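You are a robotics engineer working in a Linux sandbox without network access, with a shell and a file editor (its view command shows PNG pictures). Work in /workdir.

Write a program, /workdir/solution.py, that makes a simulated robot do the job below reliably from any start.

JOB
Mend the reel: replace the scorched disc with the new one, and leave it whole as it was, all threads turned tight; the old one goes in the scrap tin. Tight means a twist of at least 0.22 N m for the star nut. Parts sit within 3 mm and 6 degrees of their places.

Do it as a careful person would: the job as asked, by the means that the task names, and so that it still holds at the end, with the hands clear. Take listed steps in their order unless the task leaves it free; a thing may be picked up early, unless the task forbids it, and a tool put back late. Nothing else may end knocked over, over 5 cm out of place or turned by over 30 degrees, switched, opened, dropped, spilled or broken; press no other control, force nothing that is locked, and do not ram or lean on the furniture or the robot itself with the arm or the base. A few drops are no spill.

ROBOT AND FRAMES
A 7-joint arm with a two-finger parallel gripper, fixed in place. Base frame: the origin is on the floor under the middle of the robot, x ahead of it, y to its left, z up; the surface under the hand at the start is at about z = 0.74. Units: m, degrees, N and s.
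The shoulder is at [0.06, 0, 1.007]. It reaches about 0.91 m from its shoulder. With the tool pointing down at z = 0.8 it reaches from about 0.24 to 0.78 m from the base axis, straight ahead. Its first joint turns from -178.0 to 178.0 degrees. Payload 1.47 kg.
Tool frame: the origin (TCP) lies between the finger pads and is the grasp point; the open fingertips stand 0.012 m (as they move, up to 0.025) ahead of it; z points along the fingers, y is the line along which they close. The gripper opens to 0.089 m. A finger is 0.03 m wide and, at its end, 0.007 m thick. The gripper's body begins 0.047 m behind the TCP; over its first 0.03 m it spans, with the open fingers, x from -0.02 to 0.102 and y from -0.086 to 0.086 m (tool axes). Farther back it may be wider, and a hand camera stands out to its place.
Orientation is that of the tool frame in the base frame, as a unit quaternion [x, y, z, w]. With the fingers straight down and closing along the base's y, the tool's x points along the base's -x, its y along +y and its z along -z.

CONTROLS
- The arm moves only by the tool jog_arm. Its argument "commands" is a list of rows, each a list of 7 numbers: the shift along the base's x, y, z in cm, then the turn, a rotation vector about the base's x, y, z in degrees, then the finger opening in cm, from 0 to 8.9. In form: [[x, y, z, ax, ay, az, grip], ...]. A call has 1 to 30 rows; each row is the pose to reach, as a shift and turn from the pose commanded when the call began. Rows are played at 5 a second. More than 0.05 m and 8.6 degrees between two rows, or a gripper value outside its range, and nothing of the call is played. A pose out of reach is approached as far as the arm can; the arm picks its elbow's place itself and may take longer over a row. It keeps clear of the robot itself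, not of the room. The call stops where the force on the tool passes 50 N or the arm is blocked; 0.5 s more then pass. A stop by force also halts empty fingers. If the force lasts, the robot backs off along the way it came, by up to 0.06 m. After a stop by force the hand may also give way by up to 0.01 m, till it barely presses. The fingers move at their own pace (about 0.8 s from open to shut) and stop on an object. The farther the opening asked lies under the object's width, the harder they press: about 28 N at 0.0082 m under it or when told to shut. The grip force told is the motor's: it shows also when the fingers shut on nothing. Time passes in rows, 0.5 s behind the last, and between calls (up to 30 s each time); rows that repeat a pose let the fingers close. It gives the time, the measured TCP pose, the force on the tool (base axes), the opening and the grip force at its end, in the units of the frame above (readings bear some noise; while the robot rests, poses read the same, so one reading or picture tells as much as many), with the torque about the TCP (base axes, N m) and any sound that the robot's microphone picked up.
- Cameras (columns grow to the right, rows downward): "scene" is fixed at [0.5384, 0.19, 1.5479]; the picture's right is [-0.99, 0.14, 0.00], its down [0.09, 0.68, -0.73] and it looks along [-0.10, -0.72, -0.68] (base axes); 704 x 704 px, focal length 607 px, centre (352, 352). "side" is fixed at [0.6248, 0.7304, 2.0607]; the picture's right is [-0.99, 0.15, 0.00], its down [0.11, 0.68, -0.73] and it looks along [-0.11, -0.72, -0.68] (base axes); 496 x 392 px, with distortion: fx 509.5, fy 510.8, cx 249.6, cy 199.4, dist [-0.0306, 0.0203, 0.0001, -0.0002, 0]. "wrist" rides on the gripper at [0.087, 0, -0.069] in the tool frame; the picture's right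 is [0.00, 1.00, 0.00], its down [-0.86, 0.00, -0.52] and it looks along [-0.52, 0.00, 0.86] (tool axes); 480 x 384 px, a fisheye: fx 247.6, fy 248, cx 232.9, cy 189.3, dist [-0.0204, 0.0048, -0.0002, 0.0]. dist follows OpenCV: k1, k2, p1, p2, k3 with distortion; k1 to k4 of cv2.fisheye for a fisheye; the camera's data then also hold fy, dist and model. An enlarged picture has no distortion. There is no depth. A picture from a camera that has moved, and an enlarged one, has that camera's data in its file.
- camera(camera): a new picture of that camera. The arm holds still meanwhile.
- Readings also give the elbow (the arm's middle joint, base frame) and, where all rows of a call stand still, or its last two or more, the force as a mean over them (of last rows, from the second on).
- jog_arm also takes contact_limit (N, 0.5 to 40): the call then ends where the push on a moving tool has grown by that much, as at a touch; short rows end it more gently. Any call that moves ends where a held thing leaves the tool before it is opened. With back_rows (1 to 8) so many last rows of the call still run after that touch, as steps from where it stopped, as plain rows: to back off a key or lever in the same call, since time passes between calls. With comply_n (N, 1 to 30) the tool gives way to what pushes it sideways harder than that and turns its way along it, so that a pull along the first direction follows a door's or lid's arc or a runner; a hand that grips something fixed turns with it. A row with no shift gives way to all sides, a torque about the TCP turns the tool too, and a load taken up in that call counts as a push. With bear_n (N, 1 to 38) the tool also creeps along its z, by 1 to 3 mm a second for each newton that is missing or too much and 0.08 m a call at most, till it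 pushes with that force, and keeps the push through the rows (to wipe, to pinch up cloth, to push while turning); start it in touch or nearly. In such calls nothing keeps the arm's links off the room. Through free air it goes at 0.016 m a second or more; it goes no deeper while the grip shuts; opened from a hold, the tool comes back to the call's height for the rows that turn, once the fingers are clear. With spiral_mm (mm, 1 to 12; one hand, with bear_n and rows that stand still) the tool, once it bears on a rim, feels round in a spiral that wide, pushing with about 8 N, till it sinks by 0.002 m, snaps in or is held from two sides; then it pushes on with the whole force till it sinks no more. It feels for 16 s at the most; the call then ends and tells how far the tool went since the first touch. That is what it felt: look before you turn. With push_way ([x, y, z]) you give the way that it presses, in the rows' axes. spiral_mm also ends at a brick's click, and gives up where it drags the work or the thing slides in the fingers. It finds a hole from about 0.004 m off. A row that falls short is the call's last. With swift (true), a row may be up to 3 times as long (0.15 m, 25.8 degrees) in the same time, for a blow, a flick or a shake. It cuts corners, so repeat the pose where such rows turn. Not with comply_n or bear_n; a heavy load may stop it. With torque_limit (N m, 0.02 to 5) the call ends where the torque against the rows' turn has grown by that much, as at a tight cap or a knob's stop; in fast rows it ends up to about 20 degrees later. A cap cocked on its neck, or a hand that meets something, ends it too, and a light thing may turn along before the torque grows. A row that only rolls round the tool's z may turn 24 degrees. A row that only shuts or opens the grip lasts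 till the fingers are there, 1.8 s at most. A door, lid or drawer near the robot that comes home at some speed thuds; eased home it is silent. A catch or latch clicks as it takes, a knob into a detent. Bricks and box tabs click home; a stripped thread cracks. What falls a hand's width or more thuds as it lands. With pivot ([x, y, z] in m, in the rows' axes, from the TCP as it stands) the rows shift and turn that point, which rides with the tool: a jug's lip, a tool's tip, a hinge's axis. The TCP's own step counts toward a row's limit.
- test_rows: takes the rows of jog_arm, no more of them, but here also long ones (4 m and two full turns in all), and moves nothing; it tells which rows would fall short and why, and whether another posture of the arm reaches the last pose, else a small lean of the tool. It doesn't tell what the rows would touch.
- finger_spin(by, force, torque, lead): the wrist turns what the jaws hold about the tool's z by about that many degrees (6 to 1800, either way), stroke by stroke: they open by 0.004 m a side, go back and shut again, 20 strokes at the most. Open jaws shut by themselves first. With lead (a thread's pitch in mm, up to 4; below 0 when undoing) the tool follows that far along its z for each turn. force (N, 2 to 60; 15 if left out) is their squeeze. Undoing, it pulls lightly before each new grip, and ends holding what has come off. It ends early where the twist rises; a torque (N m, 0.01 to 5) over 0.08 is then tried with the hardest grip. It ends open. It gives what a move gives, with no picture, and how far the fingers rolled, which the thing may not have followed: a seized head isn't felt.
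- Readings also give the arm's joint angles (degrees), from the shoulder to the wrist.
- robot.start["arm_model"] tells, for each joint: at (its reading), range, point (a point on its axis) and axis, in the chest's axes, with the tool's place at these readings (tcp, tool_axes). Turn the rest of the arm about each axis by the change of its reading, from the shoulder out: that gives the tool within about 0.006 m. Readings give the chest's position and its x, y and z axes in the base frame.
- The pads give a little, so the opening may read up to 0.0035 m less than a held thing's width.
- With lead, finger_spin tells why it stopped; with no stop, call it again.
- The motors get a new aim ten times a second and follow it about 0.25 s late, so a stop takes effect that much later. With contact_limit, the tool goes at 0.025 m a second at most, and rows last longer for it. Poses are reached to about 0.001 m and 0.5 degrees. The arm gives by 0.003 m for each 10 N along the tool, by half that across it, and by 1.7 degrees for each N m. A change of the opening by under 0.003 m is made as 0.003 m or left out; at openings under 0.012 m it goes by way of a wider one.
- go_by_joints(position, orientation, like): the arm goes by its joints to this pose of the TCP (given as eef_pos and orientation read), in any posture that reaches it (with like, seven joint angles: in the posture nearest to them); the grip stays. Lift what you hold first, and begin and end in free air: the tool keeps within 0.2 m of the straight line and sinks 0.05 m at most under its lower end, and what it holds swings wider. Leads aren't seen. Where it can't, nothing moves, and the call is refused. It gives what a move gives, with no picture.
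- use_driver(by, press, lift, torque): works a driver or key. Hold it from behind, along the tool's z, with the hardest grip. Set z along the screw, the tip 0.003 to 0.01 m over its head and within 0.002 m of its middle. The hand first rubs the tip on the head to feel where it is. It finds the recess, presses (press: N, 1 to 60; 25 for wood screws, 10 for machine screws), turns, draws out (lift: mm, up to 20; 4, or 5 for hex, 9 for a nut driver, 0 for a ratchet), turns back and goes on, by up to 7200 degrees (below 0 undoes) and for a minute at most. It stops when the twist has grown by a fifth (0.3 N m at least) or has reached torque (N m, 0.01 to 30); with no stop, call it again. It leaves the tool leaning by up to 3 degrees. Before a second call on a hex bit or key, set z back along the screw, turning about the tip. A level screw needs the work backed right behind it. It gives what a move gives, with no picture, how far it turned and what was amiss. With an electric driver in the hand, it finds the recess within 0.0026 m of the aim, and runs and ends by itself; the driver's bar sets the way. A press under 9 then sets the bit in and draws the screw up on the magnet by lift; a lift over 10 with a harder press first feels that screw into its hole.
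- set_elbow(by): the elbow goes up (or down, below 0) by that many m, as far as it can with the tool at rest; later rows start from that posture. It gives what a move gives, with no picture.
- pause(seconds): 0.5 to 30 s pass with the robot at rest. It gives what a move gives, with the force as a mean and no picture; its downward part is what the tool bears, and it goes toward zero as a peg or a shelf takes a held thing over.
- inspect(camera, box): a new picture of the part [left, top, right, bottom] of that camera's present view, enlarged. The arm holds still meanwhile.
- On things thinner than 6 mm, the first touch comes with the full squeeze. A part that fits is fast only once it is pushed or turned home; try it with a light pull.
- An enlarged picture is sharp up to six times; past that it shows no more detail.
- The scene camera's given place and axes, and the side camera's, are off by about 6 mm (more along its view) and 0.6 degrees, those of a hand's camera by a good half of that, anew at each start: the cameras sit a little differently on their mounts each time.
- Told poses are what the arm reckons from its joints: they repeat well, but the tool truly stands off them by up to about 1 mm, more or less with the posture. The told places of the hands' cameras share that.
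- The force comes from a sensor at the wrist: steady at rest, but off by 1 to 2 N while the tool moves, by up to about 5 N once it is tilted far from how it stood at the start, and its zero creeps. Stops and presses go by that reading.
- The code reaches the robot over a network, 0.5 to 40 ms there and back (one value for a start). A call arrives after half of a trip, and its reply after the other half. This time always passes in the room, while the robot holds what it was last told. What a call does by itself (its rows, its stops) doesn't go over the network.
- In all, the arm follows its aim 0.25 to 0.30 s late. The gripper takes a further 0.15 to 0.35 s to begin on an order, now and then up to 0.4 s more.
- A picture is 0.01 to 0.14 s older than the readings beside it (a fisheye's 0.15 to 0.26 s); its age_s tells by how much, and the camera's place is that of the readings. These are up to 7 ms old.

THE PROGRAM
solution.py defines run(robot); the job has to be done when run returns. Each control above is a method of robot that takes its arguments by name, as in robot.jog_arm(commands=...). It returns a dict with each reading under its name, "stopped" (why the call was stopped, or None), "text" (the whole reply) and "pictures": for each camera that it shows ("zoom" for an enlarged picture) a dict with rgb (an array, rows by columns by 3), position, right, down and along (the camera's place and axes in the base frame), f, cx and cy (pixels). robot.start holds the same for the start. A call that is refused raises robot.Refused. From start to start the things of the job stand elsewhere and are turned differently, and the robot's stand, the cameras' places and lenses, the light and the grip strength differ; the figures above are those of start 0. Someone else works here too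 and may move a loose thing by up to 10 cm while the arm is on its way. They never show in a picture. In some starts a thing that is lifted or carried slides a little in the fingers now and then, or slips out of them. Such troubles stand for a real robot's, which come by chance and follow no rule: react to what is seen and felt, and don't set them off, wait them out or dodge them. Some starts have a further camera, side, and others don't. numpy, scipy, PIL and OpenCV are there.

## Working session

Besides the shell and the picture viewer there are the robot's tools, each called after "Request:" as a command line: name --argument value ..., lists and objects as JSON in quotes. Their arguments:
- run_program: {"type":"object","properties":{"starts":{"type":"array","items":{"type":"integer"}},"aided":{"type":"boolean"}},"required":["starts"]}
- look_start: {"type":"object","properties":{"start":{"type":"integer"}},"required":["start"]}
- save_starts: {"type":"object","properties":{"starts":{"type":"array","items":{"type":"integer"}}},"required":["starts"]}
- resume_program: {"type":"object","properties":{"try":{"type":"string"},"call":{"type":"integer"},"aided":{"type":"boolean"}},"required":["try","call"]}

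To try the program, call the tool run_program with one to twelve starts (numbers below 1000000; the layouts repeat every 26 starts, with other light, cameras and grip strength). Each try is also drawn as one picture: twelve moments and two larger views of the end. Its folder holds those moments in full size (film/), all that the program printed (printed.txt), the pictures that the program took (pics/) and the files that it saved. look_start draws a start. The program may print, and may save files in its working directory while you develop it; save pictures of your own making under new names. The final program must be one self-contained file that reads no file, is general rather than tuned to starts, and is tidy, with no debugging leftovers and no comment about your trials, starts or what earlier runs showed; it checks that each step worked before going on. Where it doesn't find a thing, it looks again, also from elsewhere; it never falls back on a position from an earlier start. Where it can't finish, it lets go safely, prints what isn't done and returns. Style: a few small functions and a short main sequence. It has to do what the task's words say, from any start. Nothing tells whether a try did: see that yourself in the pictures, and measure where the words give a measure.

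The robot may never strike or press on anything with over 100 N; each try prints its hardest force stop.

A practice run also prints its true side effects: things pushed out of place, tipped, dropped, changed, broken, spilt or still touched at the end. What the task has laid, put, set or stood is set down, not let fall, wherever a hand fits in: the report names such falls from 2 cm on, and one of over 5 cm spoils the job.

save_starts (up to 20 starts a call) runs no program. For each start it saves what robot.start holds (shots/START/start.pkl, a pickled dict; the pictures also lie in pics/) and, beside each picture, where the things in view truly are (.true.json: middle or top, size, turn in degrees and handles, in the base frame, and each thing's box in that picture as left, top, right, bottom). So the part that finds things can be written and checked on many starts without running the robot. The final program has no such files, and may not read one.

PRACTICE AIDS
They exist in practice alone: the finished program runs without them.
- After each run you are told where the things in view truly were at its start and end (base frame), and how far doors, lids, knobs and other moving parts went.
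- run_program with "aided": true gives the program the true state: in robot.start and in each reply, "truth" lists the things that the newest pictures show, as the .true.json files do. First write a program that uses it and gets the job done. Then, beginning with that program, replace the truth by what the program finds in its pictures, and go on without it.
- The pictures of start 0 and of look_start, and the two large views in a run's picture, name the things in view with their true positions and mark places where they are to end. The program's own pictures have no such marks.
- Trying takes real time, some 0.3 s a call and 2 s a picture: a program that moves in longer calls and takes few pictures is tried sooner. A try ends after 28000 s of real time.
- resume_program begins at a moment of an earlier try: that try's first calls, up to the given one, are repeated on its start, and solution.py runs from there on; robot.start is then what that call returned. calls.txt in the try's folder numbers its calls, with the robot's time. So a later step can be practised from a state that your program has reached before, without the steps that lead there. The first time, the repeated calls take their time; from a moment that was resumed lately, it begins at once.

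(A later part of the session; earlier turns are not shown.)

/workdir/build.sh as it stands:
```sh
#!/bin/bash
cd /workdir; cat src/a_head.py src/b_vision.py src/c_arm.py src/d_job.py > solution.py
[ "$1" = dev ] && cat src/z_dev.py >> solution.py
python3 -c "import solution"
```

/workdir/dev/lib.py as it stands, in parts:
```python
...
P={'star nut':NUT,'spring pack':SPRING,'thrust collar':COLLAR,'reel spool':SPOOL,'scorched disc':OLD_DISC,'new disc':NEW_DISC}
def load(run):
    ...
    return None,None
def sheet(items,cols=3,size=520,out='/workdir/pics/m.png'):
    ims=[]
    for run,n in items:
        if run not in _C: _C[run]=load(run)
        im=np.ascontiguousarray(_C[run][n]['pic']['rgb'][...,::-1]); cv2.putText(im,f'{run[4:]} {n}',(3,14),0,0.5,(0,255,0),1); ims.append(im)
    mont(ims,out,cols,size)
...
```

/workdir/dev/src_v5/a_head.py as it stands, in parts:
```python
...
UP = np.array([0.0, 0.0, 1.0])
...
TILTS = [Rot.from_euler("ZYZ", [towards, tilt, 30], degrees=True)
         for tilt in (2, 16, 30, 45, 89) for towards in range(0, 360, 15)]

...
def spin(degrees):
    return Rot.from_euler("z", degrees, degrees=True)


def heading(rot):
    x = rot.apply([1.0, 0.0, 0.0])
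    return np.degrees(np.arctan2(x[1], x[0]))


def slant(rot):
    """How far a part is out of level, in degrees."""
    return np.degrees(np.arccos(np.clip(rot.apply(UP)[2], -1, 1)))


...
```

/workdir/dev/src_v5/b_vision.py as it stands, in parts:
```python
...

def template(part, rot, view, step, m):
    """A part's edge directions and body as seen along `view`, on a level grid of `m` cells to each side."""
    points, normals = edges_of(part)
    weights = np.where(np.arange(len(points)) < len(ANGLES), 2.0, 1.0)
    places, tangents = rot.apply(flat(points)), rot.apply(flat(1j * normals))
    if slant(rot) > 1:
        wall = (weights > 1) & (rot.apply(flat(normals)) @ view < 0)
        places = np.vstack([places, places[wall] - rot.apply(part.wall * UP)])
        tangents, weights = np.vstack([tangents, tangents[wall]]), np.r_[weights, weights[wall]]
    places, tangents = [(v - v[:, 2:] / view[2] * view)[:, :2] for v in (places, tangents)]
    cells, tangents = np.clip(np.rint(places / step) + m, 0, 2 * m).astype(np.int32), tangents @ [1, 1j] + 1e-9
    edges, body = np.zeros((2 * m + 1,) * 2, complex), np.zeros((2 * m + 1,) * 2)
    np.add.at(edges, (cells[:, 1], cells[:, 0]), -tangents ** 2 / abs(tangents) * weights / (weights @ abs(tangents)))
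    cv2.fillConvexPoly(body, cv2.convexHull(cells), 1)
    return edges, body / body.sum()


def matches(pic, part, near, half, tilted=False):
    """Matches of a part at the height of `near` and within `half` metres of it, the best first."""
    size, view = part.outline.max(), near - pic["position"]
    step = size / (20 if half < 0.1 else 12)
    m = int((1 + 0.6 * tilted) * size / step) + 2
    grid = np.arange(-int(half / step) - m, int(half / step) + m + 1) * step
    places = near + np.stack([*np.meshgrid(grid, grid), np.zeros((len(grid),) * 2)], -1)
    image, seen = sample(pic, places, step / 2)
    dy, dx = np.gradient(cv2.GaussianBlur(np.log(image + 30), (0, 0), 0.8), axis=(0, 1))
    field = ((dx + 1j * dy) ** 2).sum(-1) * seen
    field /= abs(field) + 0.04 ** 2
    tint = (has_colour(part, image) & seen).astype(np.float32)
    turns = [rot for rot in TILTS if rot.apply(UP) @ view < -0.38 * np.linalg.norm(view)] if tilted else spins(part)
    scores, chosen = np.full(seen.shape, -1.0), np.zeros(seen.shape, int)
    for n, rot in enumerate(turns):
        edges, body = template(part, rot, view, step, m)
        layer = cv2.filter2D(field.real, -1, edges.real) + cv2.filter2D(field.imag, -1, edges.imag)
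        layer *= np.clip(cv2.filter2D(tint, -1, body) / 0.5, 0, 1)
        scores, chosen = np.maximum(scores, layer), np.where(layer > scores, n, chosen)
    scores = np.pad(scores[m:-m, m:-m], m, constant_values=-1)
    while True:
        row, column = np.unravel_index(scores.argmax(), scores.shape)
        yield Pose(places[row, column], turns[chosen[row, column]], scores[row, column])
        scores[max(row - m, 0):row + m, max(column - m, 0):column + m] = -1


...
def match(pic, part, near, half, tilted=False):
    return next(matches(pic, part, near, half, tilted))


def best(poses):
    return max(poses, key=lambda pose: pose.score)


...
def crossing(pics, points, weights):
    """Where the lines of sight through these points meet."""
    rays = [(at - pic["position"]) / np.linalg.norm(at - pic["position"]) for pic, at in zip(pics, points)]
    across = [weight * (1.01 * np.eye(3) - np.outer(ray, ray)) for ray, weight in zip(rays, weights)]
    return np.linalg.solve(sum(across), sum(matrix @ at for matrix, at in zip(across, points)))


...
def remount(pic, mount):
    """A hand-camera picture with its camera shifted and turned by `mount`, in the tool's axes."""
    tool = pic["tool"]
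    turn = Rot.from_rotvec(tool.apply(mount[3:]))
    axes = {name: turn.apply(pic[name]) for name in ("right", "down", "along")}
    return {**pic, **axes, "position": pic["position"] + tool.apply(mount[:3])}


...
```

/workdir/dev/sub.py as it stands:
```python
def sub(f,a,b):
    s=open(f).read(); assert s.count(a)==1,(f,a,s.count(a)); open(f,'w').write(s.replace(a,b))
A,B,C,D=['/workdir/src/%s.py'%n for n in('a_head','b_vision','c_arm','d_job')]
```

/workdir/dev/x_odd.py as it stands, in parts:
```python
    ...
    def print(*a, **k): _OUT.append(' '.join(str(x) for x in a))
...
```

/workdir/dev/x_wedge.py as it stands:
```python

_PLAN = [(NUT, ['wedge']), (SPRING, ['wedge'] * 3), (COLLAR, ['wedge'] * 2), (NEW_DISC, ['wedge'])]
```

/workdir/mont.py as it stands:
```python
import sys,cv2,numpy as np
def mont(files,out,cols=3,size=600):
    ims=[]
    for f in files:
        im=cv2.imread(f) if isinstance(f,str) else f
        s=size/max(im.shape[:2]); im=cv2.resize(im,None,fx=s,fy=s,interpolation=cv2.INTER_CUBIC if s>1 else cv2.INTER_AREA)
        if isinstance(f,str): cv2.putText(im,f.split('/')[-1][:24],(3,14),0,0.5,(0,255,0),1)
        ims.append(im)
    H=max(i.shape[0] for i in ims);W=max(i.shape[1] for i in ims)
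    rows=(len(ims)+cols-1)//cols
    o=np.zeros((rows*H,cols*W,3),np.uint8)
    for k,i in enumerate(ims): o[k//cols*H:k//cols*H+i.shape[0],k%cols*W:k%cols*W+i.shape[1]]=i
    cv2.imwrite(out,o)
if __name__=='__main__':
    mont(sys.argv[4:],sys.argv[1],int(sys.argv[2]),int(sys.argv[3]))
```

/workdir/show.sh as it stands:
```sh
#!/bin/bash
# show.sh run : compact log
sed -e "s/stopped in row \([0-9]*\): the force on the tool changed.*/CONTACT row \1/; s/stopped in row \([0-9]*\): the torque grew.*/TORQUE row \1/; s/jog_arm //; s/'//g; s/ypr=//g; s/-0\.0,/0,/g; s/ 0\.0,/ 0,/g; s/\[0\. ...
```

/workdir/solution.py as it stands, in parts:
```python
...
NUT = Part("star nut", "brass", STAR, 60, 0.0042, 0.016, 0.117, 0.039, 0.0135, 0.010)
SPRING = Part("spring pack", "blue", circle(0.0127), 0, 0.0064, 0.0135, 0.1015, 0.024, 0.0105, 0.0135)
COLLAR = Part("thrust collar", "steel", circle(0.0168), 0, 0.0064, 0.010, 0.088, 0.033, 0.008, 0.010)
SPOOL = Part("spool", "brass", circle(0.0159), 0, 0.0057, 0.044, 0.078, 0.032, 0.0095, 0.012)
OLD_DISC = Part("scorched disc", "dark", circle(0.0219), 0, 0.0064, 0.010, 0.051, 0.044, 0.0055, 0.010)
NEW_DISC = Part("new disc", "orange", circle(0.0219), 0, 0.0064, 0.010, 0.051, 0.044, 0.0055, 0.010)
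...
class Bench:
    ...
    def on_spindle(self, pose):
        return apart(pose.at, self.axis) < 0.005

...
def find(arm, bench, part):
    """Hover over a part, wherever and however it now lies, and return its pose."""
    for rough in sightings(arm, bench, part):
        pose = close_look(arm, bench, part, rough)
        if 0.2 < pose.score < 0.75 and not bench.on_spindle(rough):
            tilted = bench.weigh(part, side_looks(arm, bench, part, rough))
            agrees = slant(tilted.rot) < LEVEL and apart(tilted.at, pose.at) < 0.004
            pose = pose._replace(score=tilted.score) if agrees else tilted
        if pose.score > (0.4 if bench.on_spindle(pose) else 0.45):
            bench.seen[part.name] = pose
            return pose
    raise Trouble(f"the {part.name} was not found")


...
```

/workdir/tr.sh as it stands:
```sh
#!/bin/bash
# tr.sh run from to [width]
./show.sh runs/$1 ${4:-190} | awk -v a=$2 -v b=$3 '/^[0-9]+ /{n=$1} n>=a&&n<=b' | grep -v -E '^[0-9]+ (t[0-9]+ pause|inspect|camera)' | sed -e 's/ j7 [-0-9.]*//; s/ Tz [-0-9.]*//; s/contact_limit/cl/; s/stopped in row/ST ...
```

```bash
cd /workdir && cat > dev/side_test.py <<'E'
exec(open('/workdir/dev/lib.py').read())
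C=pickle.load(open('/workdir/dev/side_cases.pkl','rb'))
def side(c):
    part=P[c['name']]; near=c['at']+.008*UP; pics=[remount(p,c['mount']) for p in c['pics']]
    poses=[match(pic,part,near,.025,tilted=True) for pic in pics]
    mid=crossing(pics,[p.at-p.rot.apply(part.wall/2*UP) for p in poses],[p.score**8+1e-9 for p in poses])
    return best(poses),mid,poses
def show(sel):
    for c in C:
        if sel(c):
            p,mid,ps=side(c); t=c['t']
            print(c['run'][:3]+c['run'][-2:],c['n'],c['name'][-4:],'none' if t is None else f"tilt {t['tilt']} err {np.round((mid-t['centre'])*1000)}",' '.join(f'{heading(q.rot*spin(-30)):.0f}/{slant(q.rot):.0f}:{q.score:.2f}' for q in ps))
if __name__=='__main__':
    sel=lambda c:c['name']=='star nut' and c['t'] and 60<c['t']['tilt']<120
    t=time.time(); show(sel); print(time.time()-t)
    TILTS=[Rot.from_euler("ZYZ",[a,t,30],degrees=True) for t in (2,16,30,45,89) for a in range(0,360,5 if t>60 else 15)]
    show(sel)
E
python3 dev/side_test.py
```

```text
03038 305  nut tilt 90 err [ 0. -0. -0.] 90/89:0.46 90/89:0.42 -90/89:0.39 -90/89:0.45
03045 243  nut tilt 90 err [-1.  3.  1.] 105/89:0.60 105/89:0.52 -30/16:0.36 -75/89:0.48
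03047 296  nut tilt 90 err [-2.  2.  1.] 120/89:0.53 120/89:0.55 -30/16:0.33 -60/89:0.48
03138 335  nut tilt 90 err [ 1. -3. -4.] 90/89:0.45 90/89:0.43 -90/89:0.37 90/16:0.44
03140 283  nut tilt 90 err [-1.  3.  2.] 135/89:0.59 135/89:0.73 15/16:0.33 -45/89:0.45
03141 241  nut tilt 90 err [-1.  4.  1.] 105/89:0.59 105/89:0.51 -120/30:0.36 -75/89:0.54
03146 255  nut tilt 90 err [-2.  4.  2.] 105/89:0.57 -105/30:0.41 -30/16:0.35 -75/89:0.47
03146 290  nut tilt 90 err [ 1. -2.  1.] 135/89:0.49 135/89:0.41 15/16:0.30 -45/89:0.59
03147 293  nut tilt 90 err [-2.  2.  1.] 120/89:0.51 120/89:0.53 -165/89:0.35 -60/89:0.47
03435 152  nut tilt 90 err [ 3.  7. -1.] -75/30:0.59 75/89:0.54 150/89:0.35 -105/89:0.50
03444 189  nut tilt 90 err [-4.  3. -2.] 135/89:0.54 -45/16:0.55 -15/16:0.36 -45/89:0.46
03445 152  nut tilt 90 err [-3.  7. -6.] -30/30:0.55 -105/30:0.50 -30/16:0.39 150/30:0.43
03445 215  nut tilt 90 err [-0.  2.  1.] 105/89:0.54 105/89:0.47 -45/16:0.35 -75/89:0.43
03445 253  nut tilt 90 err [  0.   2. -14.] 90/45:0.34 45/30:0.32 -0/30:0.39 -150/16:0.34
03446 153  nut tilt 90 err [-2.  3.  1.] 105/89:0.60 105/89:0.43 -135/45:0.34 -75/89:0.57
03446 194  nut tilt 90 err [13. 18.  1.] 90/89:0.37 180/89:0.43 180/89:0.41 -90/30:0.38
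22.05233073234558
03038 305  nut tilt 90 err [ 1. -0. -0.] 95/89:0.55 95/89:0.45 -85/89:0.50 -85/89:0.52
03045 243  nut tilt 90 err [-1.  3.  1.] 105/89:0.60 105/89:0.52 -80/89:0.40 -75/89:0.48
03047 296  nut tilt 90 err [-1.  3.  1.] 125/89:0.58 125/89:0.63 -30/16:0.33 -60/89:0.48
03138 335  nut tilt 90 err [0. 0. 0.] 95/89:0.56 95/89:0.47 -85/89:0.49 -85/89:0.56
03140 283  nut tilt 90 err [-1.  3.  2.] 135/89:0.59 135/89:0.73 15/16:0.33 -50/89:0.49
03141 241  nut tilt 90 err [-1.  3.  1.] 105/89:0.59 105/89:0.51 -80/89:0.43 -75/89:0.54
03146 255  nut tilt 90 err [-2.  3.  1.] 110/89:0.61 110/89:0.45 -30/16:0.35 -70/89:0.49
03146 290  nut tilt 90 err [ 2. -1. -1.] 140/89:0.50 135/89:0.41 15/16:0.30 -45/89:0.59
03147 293  nut tilt 90 err [-1.  2.  1.] 125/89:0.60 125/89:0.62 -160/89:0.36 -55/89:0.52
03435 152  nut tilt 90 err [2. 3. 2.] 70/89:0.62 70/89:0.55 150/89:0.35 -110/89:0.51
03444 189  nut tilt 90 err [-2.  1.  2.] 130/89:0.65 130/89:0.59 -15/16:0.36 -50/89:0.54
03445 152  nut tilt 90 err [-1.  3.  2.] 115/89:0.62 115/89:0.57 -30/16:0.39 -65/89:0.47
03445 215  nut tilt 90 err [-0.  2.  1.] 100/89:0.55 105/89:0.47 -80/89:0.42 -80/89:0.43
03445 253  nut tilt 90 err [ 4.  6. -7.] 90/45:0.34 160/89:0.32 -145/89:0.44 -150/16:0.34
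03446 153  nut tilt 90 err [-2.  3.  1.] 105/89:0.60 110/89:0.46 -135/45:0.34 -75/89:0.57
03446 194  nut tilt 90 err [ 6. 14.  3.] 85/89:0.47 -175/89:0.45 -95/89:0.44 -100/89:0.41
```

```bash
cd /workdir && cat > dev/side_test2.py <<'E'
import sys; sys.argv[0]='x'
src=open('/workdir/dev/side_test.py').read().split("if __name__")[0]; exec(src)
variant=sys.argv[1]
if 'f' in variant: TILTS=[Rot.from_euler("ZYZ",[a,t,30],degrees=True) for t in (2,16,30,45,89) for a in range(0,360,5 if t>60 else 15)]
if 'p' in variant:
    s=open('/workdir/src/b_vision.py').read(); s=s[s.index('def template'):s.index('def matches')]
    s=s.replace("places, tangents = [(v - v[:, 2:] / view[2] * view)[:, :2] for v in (places, tangents)]","places, tangents = [((v + view) * view[2] / (v[:, 2:] + view[2]) - view)[:, :2] for v in (places, 1e-6 * tangents)]; tangents = tangents * 1e6")
    exec(s)
R=[]
for c in C:
    p,mid,ps=side(c); R.append((p.score,slant(p.rot),mid,heading(p.rot*spin(-30))))
pickle.dump(R,open(f'/workdir/dev/side_{variant}.pkl','wb'))
E
(OMP_NUM_THREADS=1 python3 dev/side_test2.py o &  OMP_NUM_THREADS=1 python3 dev/side_test2.py fp; wait) 2>&1 | tail -3
cat > dev/side_cmp.py <<'E'
import pickle,sys,numpy as np
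from collections import defaultdict
C=pickle.load(open('/workdir/dev/side_cases.pkl','rb'))
cls=lambda t:0 if min(t,180-t)<5 else 90 if 60<t<120 else 30
V={v:pickle.load(open(f'/workdir/dev/side_{v}.pkl','rb')) for v in sys.argv[1:]}
G=defaultdict(list)
for i,c in enumerate(C): G[(c['name'],-1 if c['t'] is None else cls(c['t']['tilt']))].append(i)
for k in sorted(G):
    line=f'{k[0][-6:]:7}{k[1]:3} n={len(G[k]):2} '
    for v,R in V.items():
        s=np.array([R[i][0] for i in G[k]])
        if k[1]<0: line+=f'| {v}: max {np.sort(s)[-3:].round(2)} '
        else:
            ok=sum(cls(R[i][1])==k[1] for i in G[k]); e=[np.linalg.norm(R[i][2]-C[i]['t']['centre'])*1000 for i in G[k]]
            line+=f'| {v}: ok {ok} min {np.sort(s)[:2].round(2)} med {np.median(s):.2f} err {np.median(e):.1f}/{max(e):.0f} '
    print(line)
E
python3 dev/side_cmp.py o fp
```

```text
w disc  -1 n=20 | o: max [0.95 0.96 0.97] | fp: max [0.96 0.97 0.97] 
w disc  30 n=17 | o: ok 17 min [0.85 0.88] med 0.92 err 2.9/4 | fp: ok 17 min [0.88 0.91] med 0.94 err 1.8/3 
w disc  90 n=13 | o: ok 13 min [0.66 0.72] med 0.77 err 3.3/13 | fp: ok 13 min [0.63 0.71] med 0.79 err 2.1/15 
 spool   0 n= 5 | o: ok 5 min [0.9 0.9] med 0.90 err 11.6/12 | fp: ok 5 min [0.77 0.82] med 0.83 err 11.1/12 
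 spool  30 n= 5 | o: ok 2 min [0.9 0.9] med 0.91 err 11.3/12 | fp: ok 3 min [0.81 0.85] med 0.87 err 10.3/11 
d disc  -1 n= 6 | o: max [0.86 0.87 0.89] | fp: max [0.86 0.87 0.9 ] 
d disc  30 n= 9 | o: ok 9 min [0.82 0.82] med 0.86 err 2.6/5 | fp: ok 9 min [0.83 0.83] med 0.87 err 2.0/6 
d disc  90 n= 4 | o: ok 4 min [0.71 0.77] med 0.81 err 2.6/4 | fp: ok 4 min [0.84 0.85] med 0.86 err 1.9/2 
g pack   0 n= 4 | o: ok 2 min [0.8  0.83] med 0.84 err 1.8/4 | fp: ok 4 min [0.88 0.89] med 0.89 err 1.5/3 
g pack  90 n=37 | o: ok 37 min [0.59 0.6 ] med 0.72 err 2.2/5 | fp: ok 36 min [0.62 0.62] med 0.71 err 1.8/4 
ar nut  -1 n=20 | o: max [0.46 0.46 0.5 ] | fp: max [0.48 0.5  0.51] 
ar nut   0 n=35 | o: ok 35 min [0.57 0.59] med 0.76 err 4.8/6 | fp: ok 35 min [0.58 0.6 ] med 0.81 err 4.4/6 
ar nut  30 n=12 | o: ok 12 min [0.72 0.73] med 0.75 err 6.3/11 | fp: ok 12 min [0.74 0.75] med 0.79 err 6.1/9 
ar nut  90 n=16 | o: ok 12 min [0.39 0.43] med 0.55 err 3.9/23 | fp: ok 16 min [0.43 0.51] med 0.62 err 2.9/11 
collar  -1 n= 8 | o: max [0.71 0.81 0.92] | fp: max [0.7  0.81 0.9 ] 
collar   0 n=11 | o: ok 11 min [0.82 0.83] med 0.91 err 1.5/3 | fp: ok 11 min [0.84 0.85] med 0.89 err 1.2/3 
collar  30 n= 7 | o: ok 7 min [0.79 0.82] med 0.91 err 2.2/6 | fp: ok 7 min [0.79 0.81] med 0.93 err 3.1/6 
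collar  90 n=30 | o: ok 29 min [0.49 0.54] med 0.63 err 2.2/5 | fp: ok 29 min [0.53 0.58] med 0.65 err 1.7/5 
```

```bash
cd /workdir && python3 - <<'E'
exec(open('/workdir/dev/lib.py').read())
C=pickle.load(open('/workdir/dev/side_cases.pkl','rb')); R=pickle.load(open('dev/side_fp.pkl','rb'))
ims=[]
for c,r in zip(C,R):
    if c['t'] is None and r[0]>.55:
        print(c['run'],c['n'],c['name'],np.round(c['at']*1000),'%.2f tilt %.0f'%r[:2],np.round(r[2]*1000))
        im=np.ascontiguousarray(c['pics'][0]['rgb'][...,::-1]); cv2.putText(im,f"{c['run'][:3]}_{c['run'][-2:]} {c['n']} {c['name']} {r[0]:.2f}",(3,24),0,0.8,(0,255,0),2); ims.append(im)
mont(ims,'pics/m.png',6,240)
E
```

```text
030_start38 1799 new disc [ 474. -172.  750.] 0.82 tilt 89 [ 471. -174.  763.]
030_start38 1892 new disc [573.  41. 750.] 0.91 tilt 30 [571.  41. 757.]
030_start38 2054 new disc [623.   7. 778.] 0.96 tilt 30 [625.   2. 781.]
030_start43 1167 scorched disc [386. 211. 750.] 0.87 tilt 89 [380. 224. 764.]
030_start43 1261 scorched disc [573. 260. 750.] 0.90 tilt 45 [573. 256. 759.]
030_start43 1353 scorched disc [640. 269. 778.] 0.86 tilt 16 [638. 268. 782.]
030_start43 1443 new disc [567.  61. 750.] 0.85 tilt 89 [567.  58. 763.]
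030_start43 1589 new disc [630. 276. 778.] 0.97 tilt 30 [635. 274. 782.]
030_start47 1214 scorched disc [565. 197. 750.] 0.60 tilt 16 [563. 198. 750.]
031_start41 1650 new disc [570. 200. 750.] 0.94 tilt 30 [571. 195. 758.]
031_start41 1684 new disc [572. 193. 750.] 0.95 tilt 30 [569. 193. 757.]
031_start41 1778 new disc [621. 206. 778.] 0.97 tilt 16 [622. 203. 781.]
031_start41 1808 new disc [608. 198. 778.] 0.87 tilt 2 [609. 198. 773.]
031_start47 968 thrust collar [551.  58. 750.] 0.70 tilt 89 [552.  58. 757.]
031_start47 1053 thrust collar [603.  98. 750.] 0.90 tilt 2 [602.  98. 745.]
031_start47 1107 thrust collar [572. 300. 750.] 0.81 tilt 45 [571. 307. 760.]
034_start35 1247 new disc [ 505. -220.  750.] 0.61 tilt 16 [ 501. -222.  750.]
034_start46 1583 thrust collar [520. 116. 750.] 0.56 tilt 30 [520. 116. 750.]
034_start46 2018 new disc [553.  35. 750.] 0.59 tilt 16 [556.  31. 751.]
034_start46 2162 new disc [607.  24. 772.] 0.62 tilt 89 [607.  20. 800.]
```

View /workdir/pics/m.png

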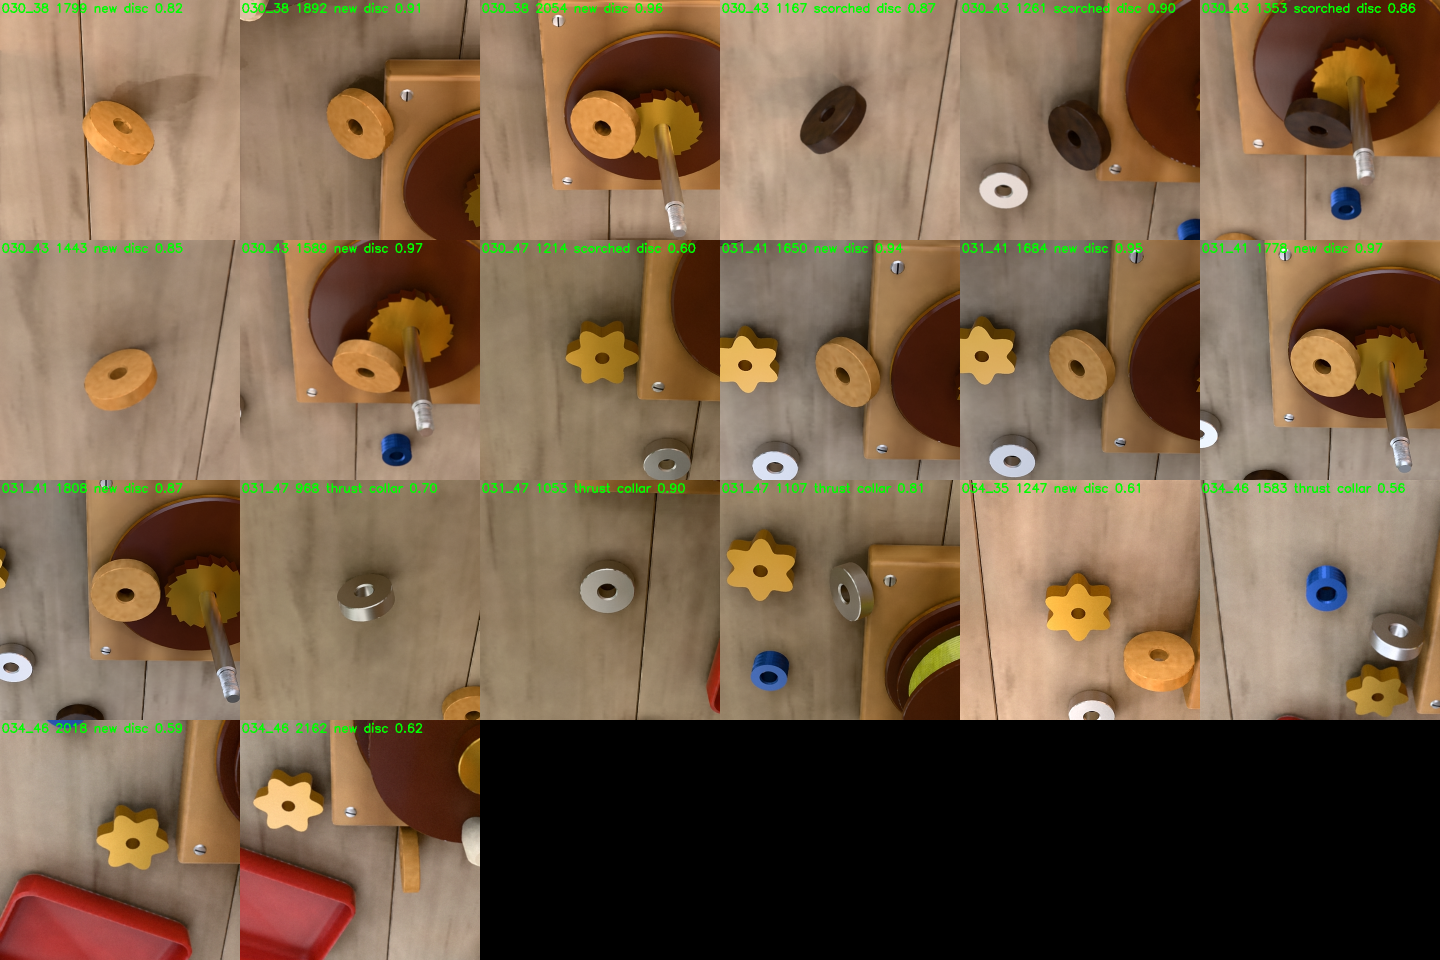

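```bash
cd /workdir && python3 - <<'E'
exec(open('/workdir/dev/sub.py').read())
sub(B,"""    places, tangents = [(v - v[:, 2:] / view[2] * view)[:, :2] for v in (places, tangents)]
""","""    places = ((view + places) * view[2] / (view[2] + places[:, 2:]) - view)[:, :2]
    tangents = (tangents - tangents[:, 2:] / view[2] * view)[:, :2]
""")
sub(A,"for tilt in (2, 16, 30, 45, 89) for towards in range(0, 360, 15)]","for tilt in (2, 16, 30, 45, 89) for towards in range(0, 360, 5 if tilt > 60 else 15)]")
E
python3 - <<'E'
import pickle,numpy as np
C=pickle.load(open('/workdir/dev/side_cases.pkl','rb')); R=pickle.load(open('/workdir/dev/side_fp.pkl','rb'))
for c,r in zip(C,R):
    if c['name']=='star nut' and c['t'] is None and r[0]>.43: print(c['run'],c['n'],np.round(c['at']*1000),'%.2f tilt %.0f'%r[:2])
E
./tr.sh 034_start46 1993 2469 200 | grep -E '####|side_looks|close_look|  T |trying' | cut -c1-170 | head -50;  ./tr.sh 034_start44 192 400 200 | grep -E '####|side_looks|close_look|  T |trying' | cut -c1-170 | head -40
```

```text
030_start38 336 [523. -92. 756.] 0.45 tilt 2
030_start38 359 [588. -65. 778.] 0.48 tilt 89
030_start38 525 [586. -76. 778.] 0.46 tilt 89
031_start41 302 [585. 267. 778.] 0.47 tilt 45
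031_start47 555 [585. 315. 778.] 0.48 tilt 89
034_start44 226 [649. -10. 756.] 0.46 tilt 2
034_start45 287 [505. -31. 756.] 0.45 tilt 2
034_start45 375 [505. -30. 756.] 0.45 tilt 2
034_start45 459 [588.  36. 778.] 0.50 tilt 89
034_start46 216 [590.  27. 778.] 0.45 tilt 45
034_start46 250 [690. -50. 756.] 0.45 tilt 2
034_start46 275 [603.  21. 778.] 0.46 tilt 45
034_start46 324 [588.  31. 778.] 0.45 tilt 45
034_start46 356 [687. -49. 756.] 0.46 tilt 2
034_start46 538 [587. 158. 778.] 0.51 tilt 89
034_start46 675 [691. -50. 756.] 0.46 tilt 2
#### recover new disc wedge [ -25. -105.   22.] tilt 90
   > close_look (new disc,Pose([552.6  35.2 750. ] [0. 0. 0.] s=0.33)) -> Pose([557.5  35.3 750. ] [-0. -0. -0.] s=0.30)
   > side_looks (new disc,Pose([552.6  35.2 750. ] [0. 0. 0.] s=0.33)) -> Pose([555.   30.3 756.2] [-135.   16.    0.] s=0.59)
   > close_look (new disc,Pose([660.   97.7 815. ] [0. 0. 0.] s=0.30)) -> Pose([659.9  99.7 818.3] [0. 0. 0.] s=0.19)
   > close_look (new disc,Pose([750.8 159.  772. ] [0. 0. 0.] s=0.27)) -> Pose([752.9 170.8 772. ] [0. 0. 0.] s=0.33)
   > side_looks (new disc,Pose([750.8 159.  772. ] [0. 0. 0.] s=0.27)) -> Pose([744.4 162.6 757.2] [135.  89.   0.] s=0.40)
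   > close_look (new disc,Pose([644.3  -5.7 750. ] [0. 0. 0.] s=0.45)) -> Pose([642.8  -3.9 750. ] [-0.  0. -0.] s=0.16)
   > close_look (new disc,Pose([556.7  32.6 750. ] [0. 0. 0.] s=0.36)) -> Pose([559.3  35.5 750. ] [-0. -0. -0.] s=0.34)
   > side_looks (new disc,Pose([556.7  32.6 750. ] [0. 0. 0.] s=0.36)) -> Pose([554.6  30.4 755.5] [-150.   16.    0.] s=0.58)
   > close_look (new disc,Pose([558.5  32.6 750. ] [0. 0. 0.] s=0.38)) -> Pose([560.3  36.2 750. ] [-0.  0. -0.] s=0.33)
   > side_looks (new disc,Pose([558.5  32.6 750. ] [0. 0. 0.] s=0.38)) -> Pose([554.9  29.6 755.3] [-120.   30.    0.] s=0.58)
   > close_look (new disc,Pose([553.   35.2 750. ] [0. 0. 0.] s=0.34)) -> Pose([555.6  35.8 750. ] [-0. -0. -0.] s=0.34)
   > side_looks (new disc,Pose([553.   35.2 750. ] [0. 0. 0.] s=0.34)) -> Pose([555.3  30.3 755.9] [-135.   16.    0.] s=0.58)
   > close_look (new disc,Pose([606.7  24.2 772. ] [0. 0. 0.] s=0.24)) -> Pose([587.7  36.7 772. ] [-0.  0. -0.] s=0.22)
   > side_looks (new disc,Pose([606.7  24.2 772. ] [0. 0. 0.] s=0.24)) -> Pose([600.9  20.9 802.4] [180.  89.   0.] s=0.54)
   > close_look (new disc,Pose([638.8  -3.9 750. ] [0. 0. 0.] s=0.40)) -> Pose([618.7  13.9 750. ] [-0.  0. -0.] s=0.18)
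   > close_look (new disc,Pose([556.7  33.3 750. ] [0. 0. 0.] s=0.39)) -> Pose([557.   34.9 750. ] [ 0.  0. -0.] s=0.34)
   > side_looks (new disc,Pose([556.7  33.3 750. ] [0. 0. 0.] s=0.39)) -> Pose([554.2  29.3 755. ] [-135.   30.    0.] s=0.58)
   > close_look (new disc,Pose([661.1  99.9 815. ] [0. 0. 0.] s=0.44)) -> Pose([659.9  99.8 818.2] [ 0. -0. -0.] s=0.19)
   > close_look (new disc,Pose([747.2  42.5 772. ] [0. 0. 0.] s=0.25)) -> Pose([748.6  53.9 772. ] [-0. -0.  0.] s=0.34)
   > side_looks (new disc,Pose([747.2  42.5 772. ] [0. 0. 0.] s=0.25)) -> Pose([747.2  41.9 753.2] [180.  45.   0.] s=0.40)
   > close_look (new disc,Pose([558.5  33.3 750. ] [0. 0. 0.] s=0.40)) -> Pose([559.4  31.9 750. ] [ 0.  0. -0.] s=0.30)
   > side_looks (new disc,Pose([558.5  33.3 750. ] [0. 0. 0.] s=0.40)) -> Pose([555.5  30.2 755.3] [-135.   16.    0.] s=0.58)
   > close_look (new disc,Pose([660.   99.9 815. ] [0. 0. 0.] s=0.33)) -> Pose([659.9  99.7 818.2] [-0. -0. -0.] s=0.18)
   > close_look (new disc,Pose([737.7 116.3 772. ] [0. 0. 0.] s=0.25)) -> Pose([738.8 115.9 772. ] [ 0. -0.  0.] s=0.24)
   > side_looks (new disc,Pose([737.7 116.3 772. ] [0. 0. 0.] s=0.25)) -> Pose([744.8 112.9 769.3] [-105.   30.    0.] s=0.45)
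   > close_look (new disc,Pose([557.6  33.  750. ] [0. 0. 0.] s=0.40)) -> Pose([560.9  33.5 749.9] [ 0.  0. -0.] s=0.30)
   > side_looks (new disc,Pose([557.6  33.  750. ] [0. 0. 0.] s=0.40)) -> Pose([555.   30.2 756.1] [-135.   16.    0.] s=0.60)
   > close_look (new disc,Pose([660.   99.9 815. ] [0. 0. 0.] s=0.34)) -> Pose([658.5  99.8 818.1] [-0. -0.  0.] s=0.18)
   > close_look (new disc,Pose([736.6 117.4 772. ] [0. 0. 0.] s=0.26)) -> Pose([738.8 115.5 772. ] [-0. -0. -0.] s=0.24)
   > side_looks (new disc,Pose([736.6 117.4 772. ] [0. 0. 0.] s=0.26)) -> Pose([742.9 107.6 778.2] [-90.  45.   0.] s=0.41)
   > close_look (new disc,Pose([745.2 145.5 772. ] [0. 0. 0.] s=0.26)) -> Pose([748.9 157.  772. ] [ 0.  0. -0.] s=0.29)
   > side_looks (new disc,Pose([745.2 145.5 772. ] [0. 0. 0.] s=0.26)) -> Pose([740.6 132.  788.9] [150.  89.   0.] s=0.39)
   > close_look (new disc,Pose([739.7 169.6 772. ] [0. 0. 0.] s=0.26)) -> Pose([746.6 145.2 772. ] [-0. -0.  0.] s=0.33)
   > side_looks (new disc,Pose([739.7 169.6 772. ] [0. 0. 0.] s=0.26)) -> Pose([743.3 159.9 763.7] [135.  45.   0.] s=0.39)
   > close_look (new disc,Pose([645.2  -5.6 750. ] [0. 0. 0.] s=0.47)) -> Pose([643.1  -4.2 750. ] [0. 0. 0.] s=0.21)
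   > side_looks (new disc,Pose([645.2  -5.6 750. ] [0. 0. 0.] s=0.47)) -> Pose([629.9  -6.3 764.4] [180.  89.   0.] s=0.72)
      T new disc [0.634, -0.006, 0.882] yaw 94.0 tilt 90 [0.856, 0.908]
      T new disc [0.516, 0.278, 0.881] yaw 55.0 tilt 90 [0.855, 0.907]
      T new disc [0.516, 0.278, 0.776] yaw 55.0 tilt 90 [0.75, 0.802]
      T new disc [0.519, 0.275, 0.778] yaw -21.0 tilt 45 [0.756, 0.799]
      T new disc [0.519, 0.276, 0.759] yaw -23.0 tilt 41 [0.739, 0.779]
      T new disc [0.517, 0.277, 0.745] yaw -26.0 tilt 0 [0.74, 0.75]
the new disc had to be tipped over; trying again
   > close_look (new disc,Pose([515.3 277.1 750. ] [0. 0. 0.] s=0.92)) -> Pose([516.1 276.6 749.9] [0. 0. 0.] s=0.89)
      T new disc [0.516, 0.277, 0.765] yaw -26.0 tilt 0 [0.76, 0.77]
      T new disc [0.516, 0.277, 0.883] yaw -26.0 tilt 0 [0.878, 0.888]
      T new disc [0.663, -0.06, 0.883] yaw -26.0 tilt 0 [0.878, 0.888]
      T new disc [0.663, -0.06, 0.776] yaw -26.0 tilt 0 [0.771, 0.781]
      T new disc [0.663, -0.06, 0.775] yaw -27.0 tilt 0 [0.77, 0.78]
#### recover star nut wedge [-199.   -2.   20.] tilt 90
   > close_look (star nut,Pose([648.7 -10.2 756. ] [20.  0.  0.] s=0.47)) -> Pose([645.3  -9.  756. ] [50.4  0.  -0. ] s=0.47)
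   > side_looks (star nut,Pose([648.7 -10.2 756. ] [20.  0.  0.] s=0.47)) -> Pose([648.5 -12.6 751.4] [-135.     1.7    1. ] s=0.44)
   > close_look (star nut,Pose([472.2 202.9 756. ] [20.  0.  0.] s=0.32)) -> Pose([468.8 196.3 756. ] [20. -0.  0.] s=0.32)
   > side_looks (star nut,Pose([472.2 202.9 756. ] [20.  0.  0.] s=0.32)) -> Pose([458.  195.9 762.6] [-45.  16.   0.] s=0.53)
      T star nut [0.461, 0.196, 0.779] yaw -121.0 tilt 85 [0.75, 0.809]
      T star nut [0.438, 0.232, 0.748] yaw 161.0 tilt 180 [0.74, 0.756]
the star nut left the fingers; trying again
   > close_look (star nut,Pose([438.4 232.2 756. ] [40.  0.  0.] s=0.92)) -> Pose([438.3 230.6 740. ] [  71.4    0.  -180. ] s=0.74)
   > side_looks (star nut,Pose([438.4 232.2 756. ] [40.  0.  0.] s=0.92)) -> Pose([437.8 231.3 755.4] [165.    1.7   1. ] s=0.61)
      T star nut [0.438, 0.231, 0.885] yaw 161.0 tilt 180 [0.877, 0.893]
      T star nut [0.46, 0.196, 0.885] yaw -174.0 tilt 168 [0.873, 0.897]
      T star nut [0.46, 0.196, 0.787] yaw -174.0 tilt 168 [0.775, 0.798]
      T star nut [0.461, 0.193, 0.785] yaw -174.0 tilt 98 [0.765, 0.806]
      T star nut [0.46, 0.194, 0.76] yaw -174.0 tilt 97 [0.74, 0.781]
      T star nut [0.46, 0.191, 0.76] yaw -174.0 tilt 90 [0.74, 0.779]
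      T star nut [0.461, 0.191, 0.76] yaw -174.0 tilt 90 [0.74, 0.779]
      T star nut [0.46, 0.19, 0.771] yaw -174.0 tilt 90 [0.751, 0.791]
      T star nut [0.461, 0.19, 0.767] yaw -173.0 tilt 45 [0.747, 0.786]
      T star nut [0.461, 0.19, 0.756] yaw -173.0 tilt 45 [0.736, 0.776]
      T star nut [0.461, 0.183, 0.748] yaw -174.0 tilt 0 [0.74, 0.756]
the star nut had to be tipped over; trying again
   > close_look (star nut,Pose([461.2 182.1 756. ] [5. 0. 0.] s=0.93)) -> Pose([461.  182.  755.9] [ 5.7  0.  -0. ] s=0.97)
      T star nut [0.375, 0.162, 0.748] yaw 8.0 tilt 180 [0.74, 0.756]
the star nut left the fingers; trying again
   > close_look (star nut,Pose([375.9 161.9 756. ] [10.  0.  0.] s=0.77)) -> Pose([373.9 159.  740. ] [  42.4   -0.  -180. ] s=0.75)
      T star nut [0.373, 0.162, 0.748] yaw 8.0 tilt 180 [0.74, 0.756]
      T star nut [0.361, 0.161, 0.748] yaw 3.0 tilt 180 [0.74, 0.756]
the star nut left the fingers; trying again
   > close_look (star nut,Pose([361.2 161.5 756. ] [5. 0. 0.] s=0.90)) -> Pose([359.9 158.5 740. ] [  38.8    0.  -180. ] s=0.77)
      T star nut [0.36, 0.161, 0.748] yaw 3.0 tilt 180 [0.74, 0.756]
      T star nut [0.359, 0.161, 0.886] yaw 3.0 tilt 180 [0.878, 0.894]
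      T star nut [0.459, 0.198, 0.887] yaw 0.0 tilt 168 [0.874, 0.899]
      T star nut [0.46, 0.198, 0.787] yaw 0.0 tilt 168 [0.775, 0.8]
      T star nut [0.46, 0.193, 0.787] yaw 5.0 tilt 98 [0.764, 0.809]
      T star nut [0.46, 0.193, 0.761] yaw 5.0 tilt 98 [0.738, 0.785]
      T star nut [0.459, 0.19, 0.76] yaw 5.0 tilt 90 [0.74, 0.779]
      T star nut [0.46, 0.19, 0.76] yaw 6.0 tilt 90 [0.74, 0.779]
      T star nut [0.46, 0.19, 0.772] yaw 6.0 tilt 90 [0.752, 0.791]
      T star nut [0.461, 0.188, 0.766] yaw 6.0 tilt 45 [0.747, 0.786]
```

```bash
cd /workdir && python3 - <<'E'
exec(open('/workdir/dev/sub.py').read())
sub(D,"(0.4 if bench.on_spindle(pose) else 0.45)","(0.4 if bench.on_spindle(pose) else 0.48)")
open('dev/x_wedge.py','w').write("\n_PLAN = [(NUT, ['wedge', 'edge', 'flange', 'lean']), (SPRING, ['wedge', 'flange']), (COLLAR, ['wedge', 'lean']), (SPOOL, ['lean']), (OLD_DISC, ['edge', 'ratchet']), (NEW_DISC, ['wedge', 'lean'])]\n")
E
./build.sh dev; cat dev/x_odd.py dev/x_wedge.py >> solution.py; python3 -c "import solution"
```

```text
(no output)
```

Request:
run_program --starts '[45,46,52,55,58]' --aided true

```text
start 45: the program ran to its end; ended at 4726 s after 3056 calls; force stops 0; side effects: none; picture: runs/035_start45/film.png
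truly, at the start (base frame, m): new disc middle [0.507, -0.033, 0.745], turned -5.0 degrees; reel spool middle [0.66, 0.1, 0.802], turned -90.0 degrees; thrust collar middle [0.66, 0.1, 0.823], turned -90.0 degrees; spring pack middle [0.66, 0.1, 0.834], turned -90.0 degrees; star nut middle [0.66, 0.1, 0.849], turned -90.0 degrees; scrap top [0.642, -0.157, 0.744], turned -36.0 degrees; scrap tin middle [0.642, -0.157, 0.751], turned -36.0 degrees
truly, at the end (base frame, m): brass ratchet middle [0.66, 0.1, 0.776], turned -89.0 degrees; new disc middle [0.67, -0.004, 0.762], turned -96.0 degrees; reel spool middle [0.498, 0.235, 0.768], turned -91.0 degrees; thrust collar middle [0.656, 0.251, 0.745], turned -166.0 degrees; spring pack middle [0.568, 0.116, 0.747], turned -69.0 degrees; star nut middle [0.46, 0.105, 0.76], turned 126.0 degrees; scorched disc middle [0.451, 0.045, 0.745], turned 172.0 degrees; scrap top [0.642, -0.157, 0.744], turned -36.0 degrees; scrap tin middle [0.642, -0.157, 0.751], turned -36.0 degrees
167 1433 FAILED star nut wedge the star nut was not found [-199.   10.   20.] tilt 90
2499 3054 FAILED new disc wedge the new disc was not found [   8. -104.   22.] tilt 90
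(setup) pack-wedge180:1480+29/0 pack-flange180:1533+48/0 (setup) collar-wedge0:1626+28/0 collar-lean65:1678+101/2 spool-lean10:1829+241/5 (setup) disc-edge0:2115+37/0 disc-ratchet23:2176+68/1
joints -152..111 -67..88 -103..159 20..157 -68..128 -28..104 -174..166

start 46: the program ran to its end; ended at 3728 s after 2292 calls; force stops 0; side effects: none; picture: runs/035_start46/film.png
truly, at the start (base frame, m): new disc middle [0.691, -0.047, 0.745], turned 66.0 degrees; reel spool middle [0.66, 0.1, 0.802], turned -90.0 degrees; thrust collar middle [0.66, 0.1, 0.823], turned -90.0 degrees; spring pack middle [0.66, 0.1, 0.834], turned -90.0 degrees; star nut middle [0.66, 0.1, 0.849], turned -90.0 degrees; scrap top [0.525, -0.072, 0.744], turned 156.0 degrees
truly, at the end (base frame, m): brass ratchet middle [0.661, 0.1, 0.776], turned -93.0 degrees; new disc middle [0.575, 0.13, 0.812], turned -172.0 degrees; reel spool middle [0.558, 0.104, 0.783], turned -104.0 degrees; thrust collar middle [0.577, 0.25, 0.745], turned 176.0 degrees; spring pack middle [0.658, 0.251, 0.747], turned -70.0 degrees; star nut middle [0.492, 0.098, 0.748], turned -152.0 degrees; scorched disc middle [0.637, 0.131, 0.781], turned 177.0 degrees; scrap top [0.525, -0.072, 0.744], turned 156.0 degrees; scrap tin middle [0.525, -0.072, 0.751], turned 156.0 degrees; leaflet middle [0.937, 0.046, 0.873], turned -91.0 degrees
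1144 1437 FAILED spool lean the spool could not be put in place [-92.   8.  45.] tilt 21
1574 1860 FAILED scorched disc ratchet the scorched disc could not be put in place [-21.  31.  41.] tilt 21
2009 2290 FAILED new disc lean the new disc could not be put in place [-84.  31.  72.] tilt 154
nut-wedge90:167+217/4 nut-edge90:408+65/1 nut-flange0:497+52/0 nut-lean58:573+65/1 (setup) pack-wedge0:683+28/0 pack-flange0:735+47/0 collar-wedge90:864+137/3 collar-lean55:1025+69/1 disc-edge90:1486+64/1 disc-wedge90:1920+64/1 (setup)
joints -69..113 -42..90 -103..87 18..150 -94..81 -12..105 -172..175

start 52: the program ran to its end; ended at 3091 s after 1854 calls; force stops 0; side effects: none; picture: runs/035_start52/film.png
truly, at the start (base frame, m): new disc middle [0.414, -0.455, 0.745], turned 172.0 degrees; reel spool middle [0.538, -0.396, 0.802], turned -135.0 degrees; thrust collar middle [0.538, -0.396, 0.823], turned -135.0 degrees; spring pack middle [0.538, -0.396, 0.834], turned -135.0 degrees; star nut middle [0.538, -0.396, 0.849], turned -135.0 degrees; scrap top [0.457, -0.653, 0.744], turned -98.0 degrees
truly, at the end (base frame, m): 
nut-wedge90:168+321/5 (setup) nut-edge0:507+29/0 nut-flange0:560+48/0 nut-lean180:632+89/2 (setup) pack-wedge0:776+28/0 pack-flange0:828+49/0 (setup) collar-wedge0:916+24/0 collar-lean180:964+45/1 spool-leanunseen:1061+79/1 disc-edgeunseen:1189+100/2 disc-ratchetunseen:1357+174/1 (setup) disc-wedgeunseen:1546+28/0 disc-leanunseen:1600+254/6
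joints -116..22 -39..89 -83..88 21..154 -64..52 13..101 -168..175

start 55: the program ran to its end; ended at 2316 s after 1440 calls; force stops 0; side effects: none; picture: runs/035_start55/film.png
truly, at the start (base frame, m): new disc middle [0.638, 0.117, 0.745], turned -14.0 degrees; reel spool middle [0.66, 0.3, 0.802], turned -90.0 degrees; thrust collar middle [0.66, 0.3, 0.823], turned -90.0 degrees; spring pack middle [0.66, 0.3, 0.834], turned -90.0 degrees; star nut middle [0.66, 0.3, 0.849], turned -90.0 degrees; scrap top [0.764, 0.028, 0.744], turned -123.0 degrees
truly, at the end (base frame, m): brass ratchet middle [0.66, 0.3, 0.776], turned -90.0 degrees; new disc middle [0.663, 0.142, 0.745], turned 91.0 degrees; reel spool middle [0.505, 0.088, 0.768], turned -88.0 degrees; thrust collar middle [0.518, 0.398, 0.745], turned 12.0 degrees; spring pack middle [0.522, 0.208, 0.747], turned -141.0 degrees; star nut middle [0.509, 0.297, 0.748], turned -88.0 degrees; scorched disc middle [0.431, 0.236, 0.745], turned -12.0 degrees; scrap top [0.764, 0.028, 0.744], turned -123.0 degrees; scrap tin middle [0.764, 0.028, 0.751], turned -123.0 degrees; leaflet middle [0.931, 0.355, 0.873], turned -106.0 degrees
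nut-wedge90:167+177/4 nut-edge90:367+71/1 nut-flange0:462+48/0 nut-lean34:534+68/1 (setup) pack-wedge0:643+29/0 pack-flange0:696+49/0 (setup) collar-wedge0:788+28/0 collar-lean56:840+80/2 spool-lean7:970+47/0 disc-edge90:1064+75/2 disc-ratchet24:1163+65/1 disc-wedge90:1289+64/1 disc-lean133:1377+63/1
joints -93..108 -46..73 -71..36 18..153 -70..43 22..104 -174..171

start 58: the program ran to its end; ended at 2976 s after 1810 calls; force stops 2, the hardest at 58 N; side effects: none; picture: runs/035_start58/film.png
truly, at the start (base frame, m): new disc middle [0.61, -0.404, 0.745], turned -170.0 degrees; reel spool middle [0.714, -0.219, 0.802], turned -135.0 degrees; thrust collar middle [0.714, -0.219, 0.823], turned -135.0 degrees; spring pack middle [0.714, -0.219, 0.834], turned -135.0 degrees; star nut middle [0.714, -0.219, 0.849], turned -135.0 degrees; scrap top [0.493, -0.306, 0.744], turned 14.0 degrees; scrap tin middle [0.493, -0.306, 0.751], turned 14.0 degrees
truly, at the end (base frame, m): 
167 398 FAILED star nut wedge the star nut could not be put in place unseen
797 970 FAILED thrust collar lean the thrust collar could not be put in place unseen
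1112 1417 FAILED spool lean the spool could not be put in place unseen
pack-wedgeunseen:487+137/3 pack-flangeunseen:650+48/0 (setup) collar-wedgeunseen:745+26/0 (setup) disc-edgeunseen:1510+28/0 disc-ratchetunseen:1564+64/1 disc-wedgeunseen:1687+63/1 (setup) disc-leanunseen:1775+35/0
joints -62..49 -19..89 -98..36 17..145 -56..122 -27..106 -175..168
```

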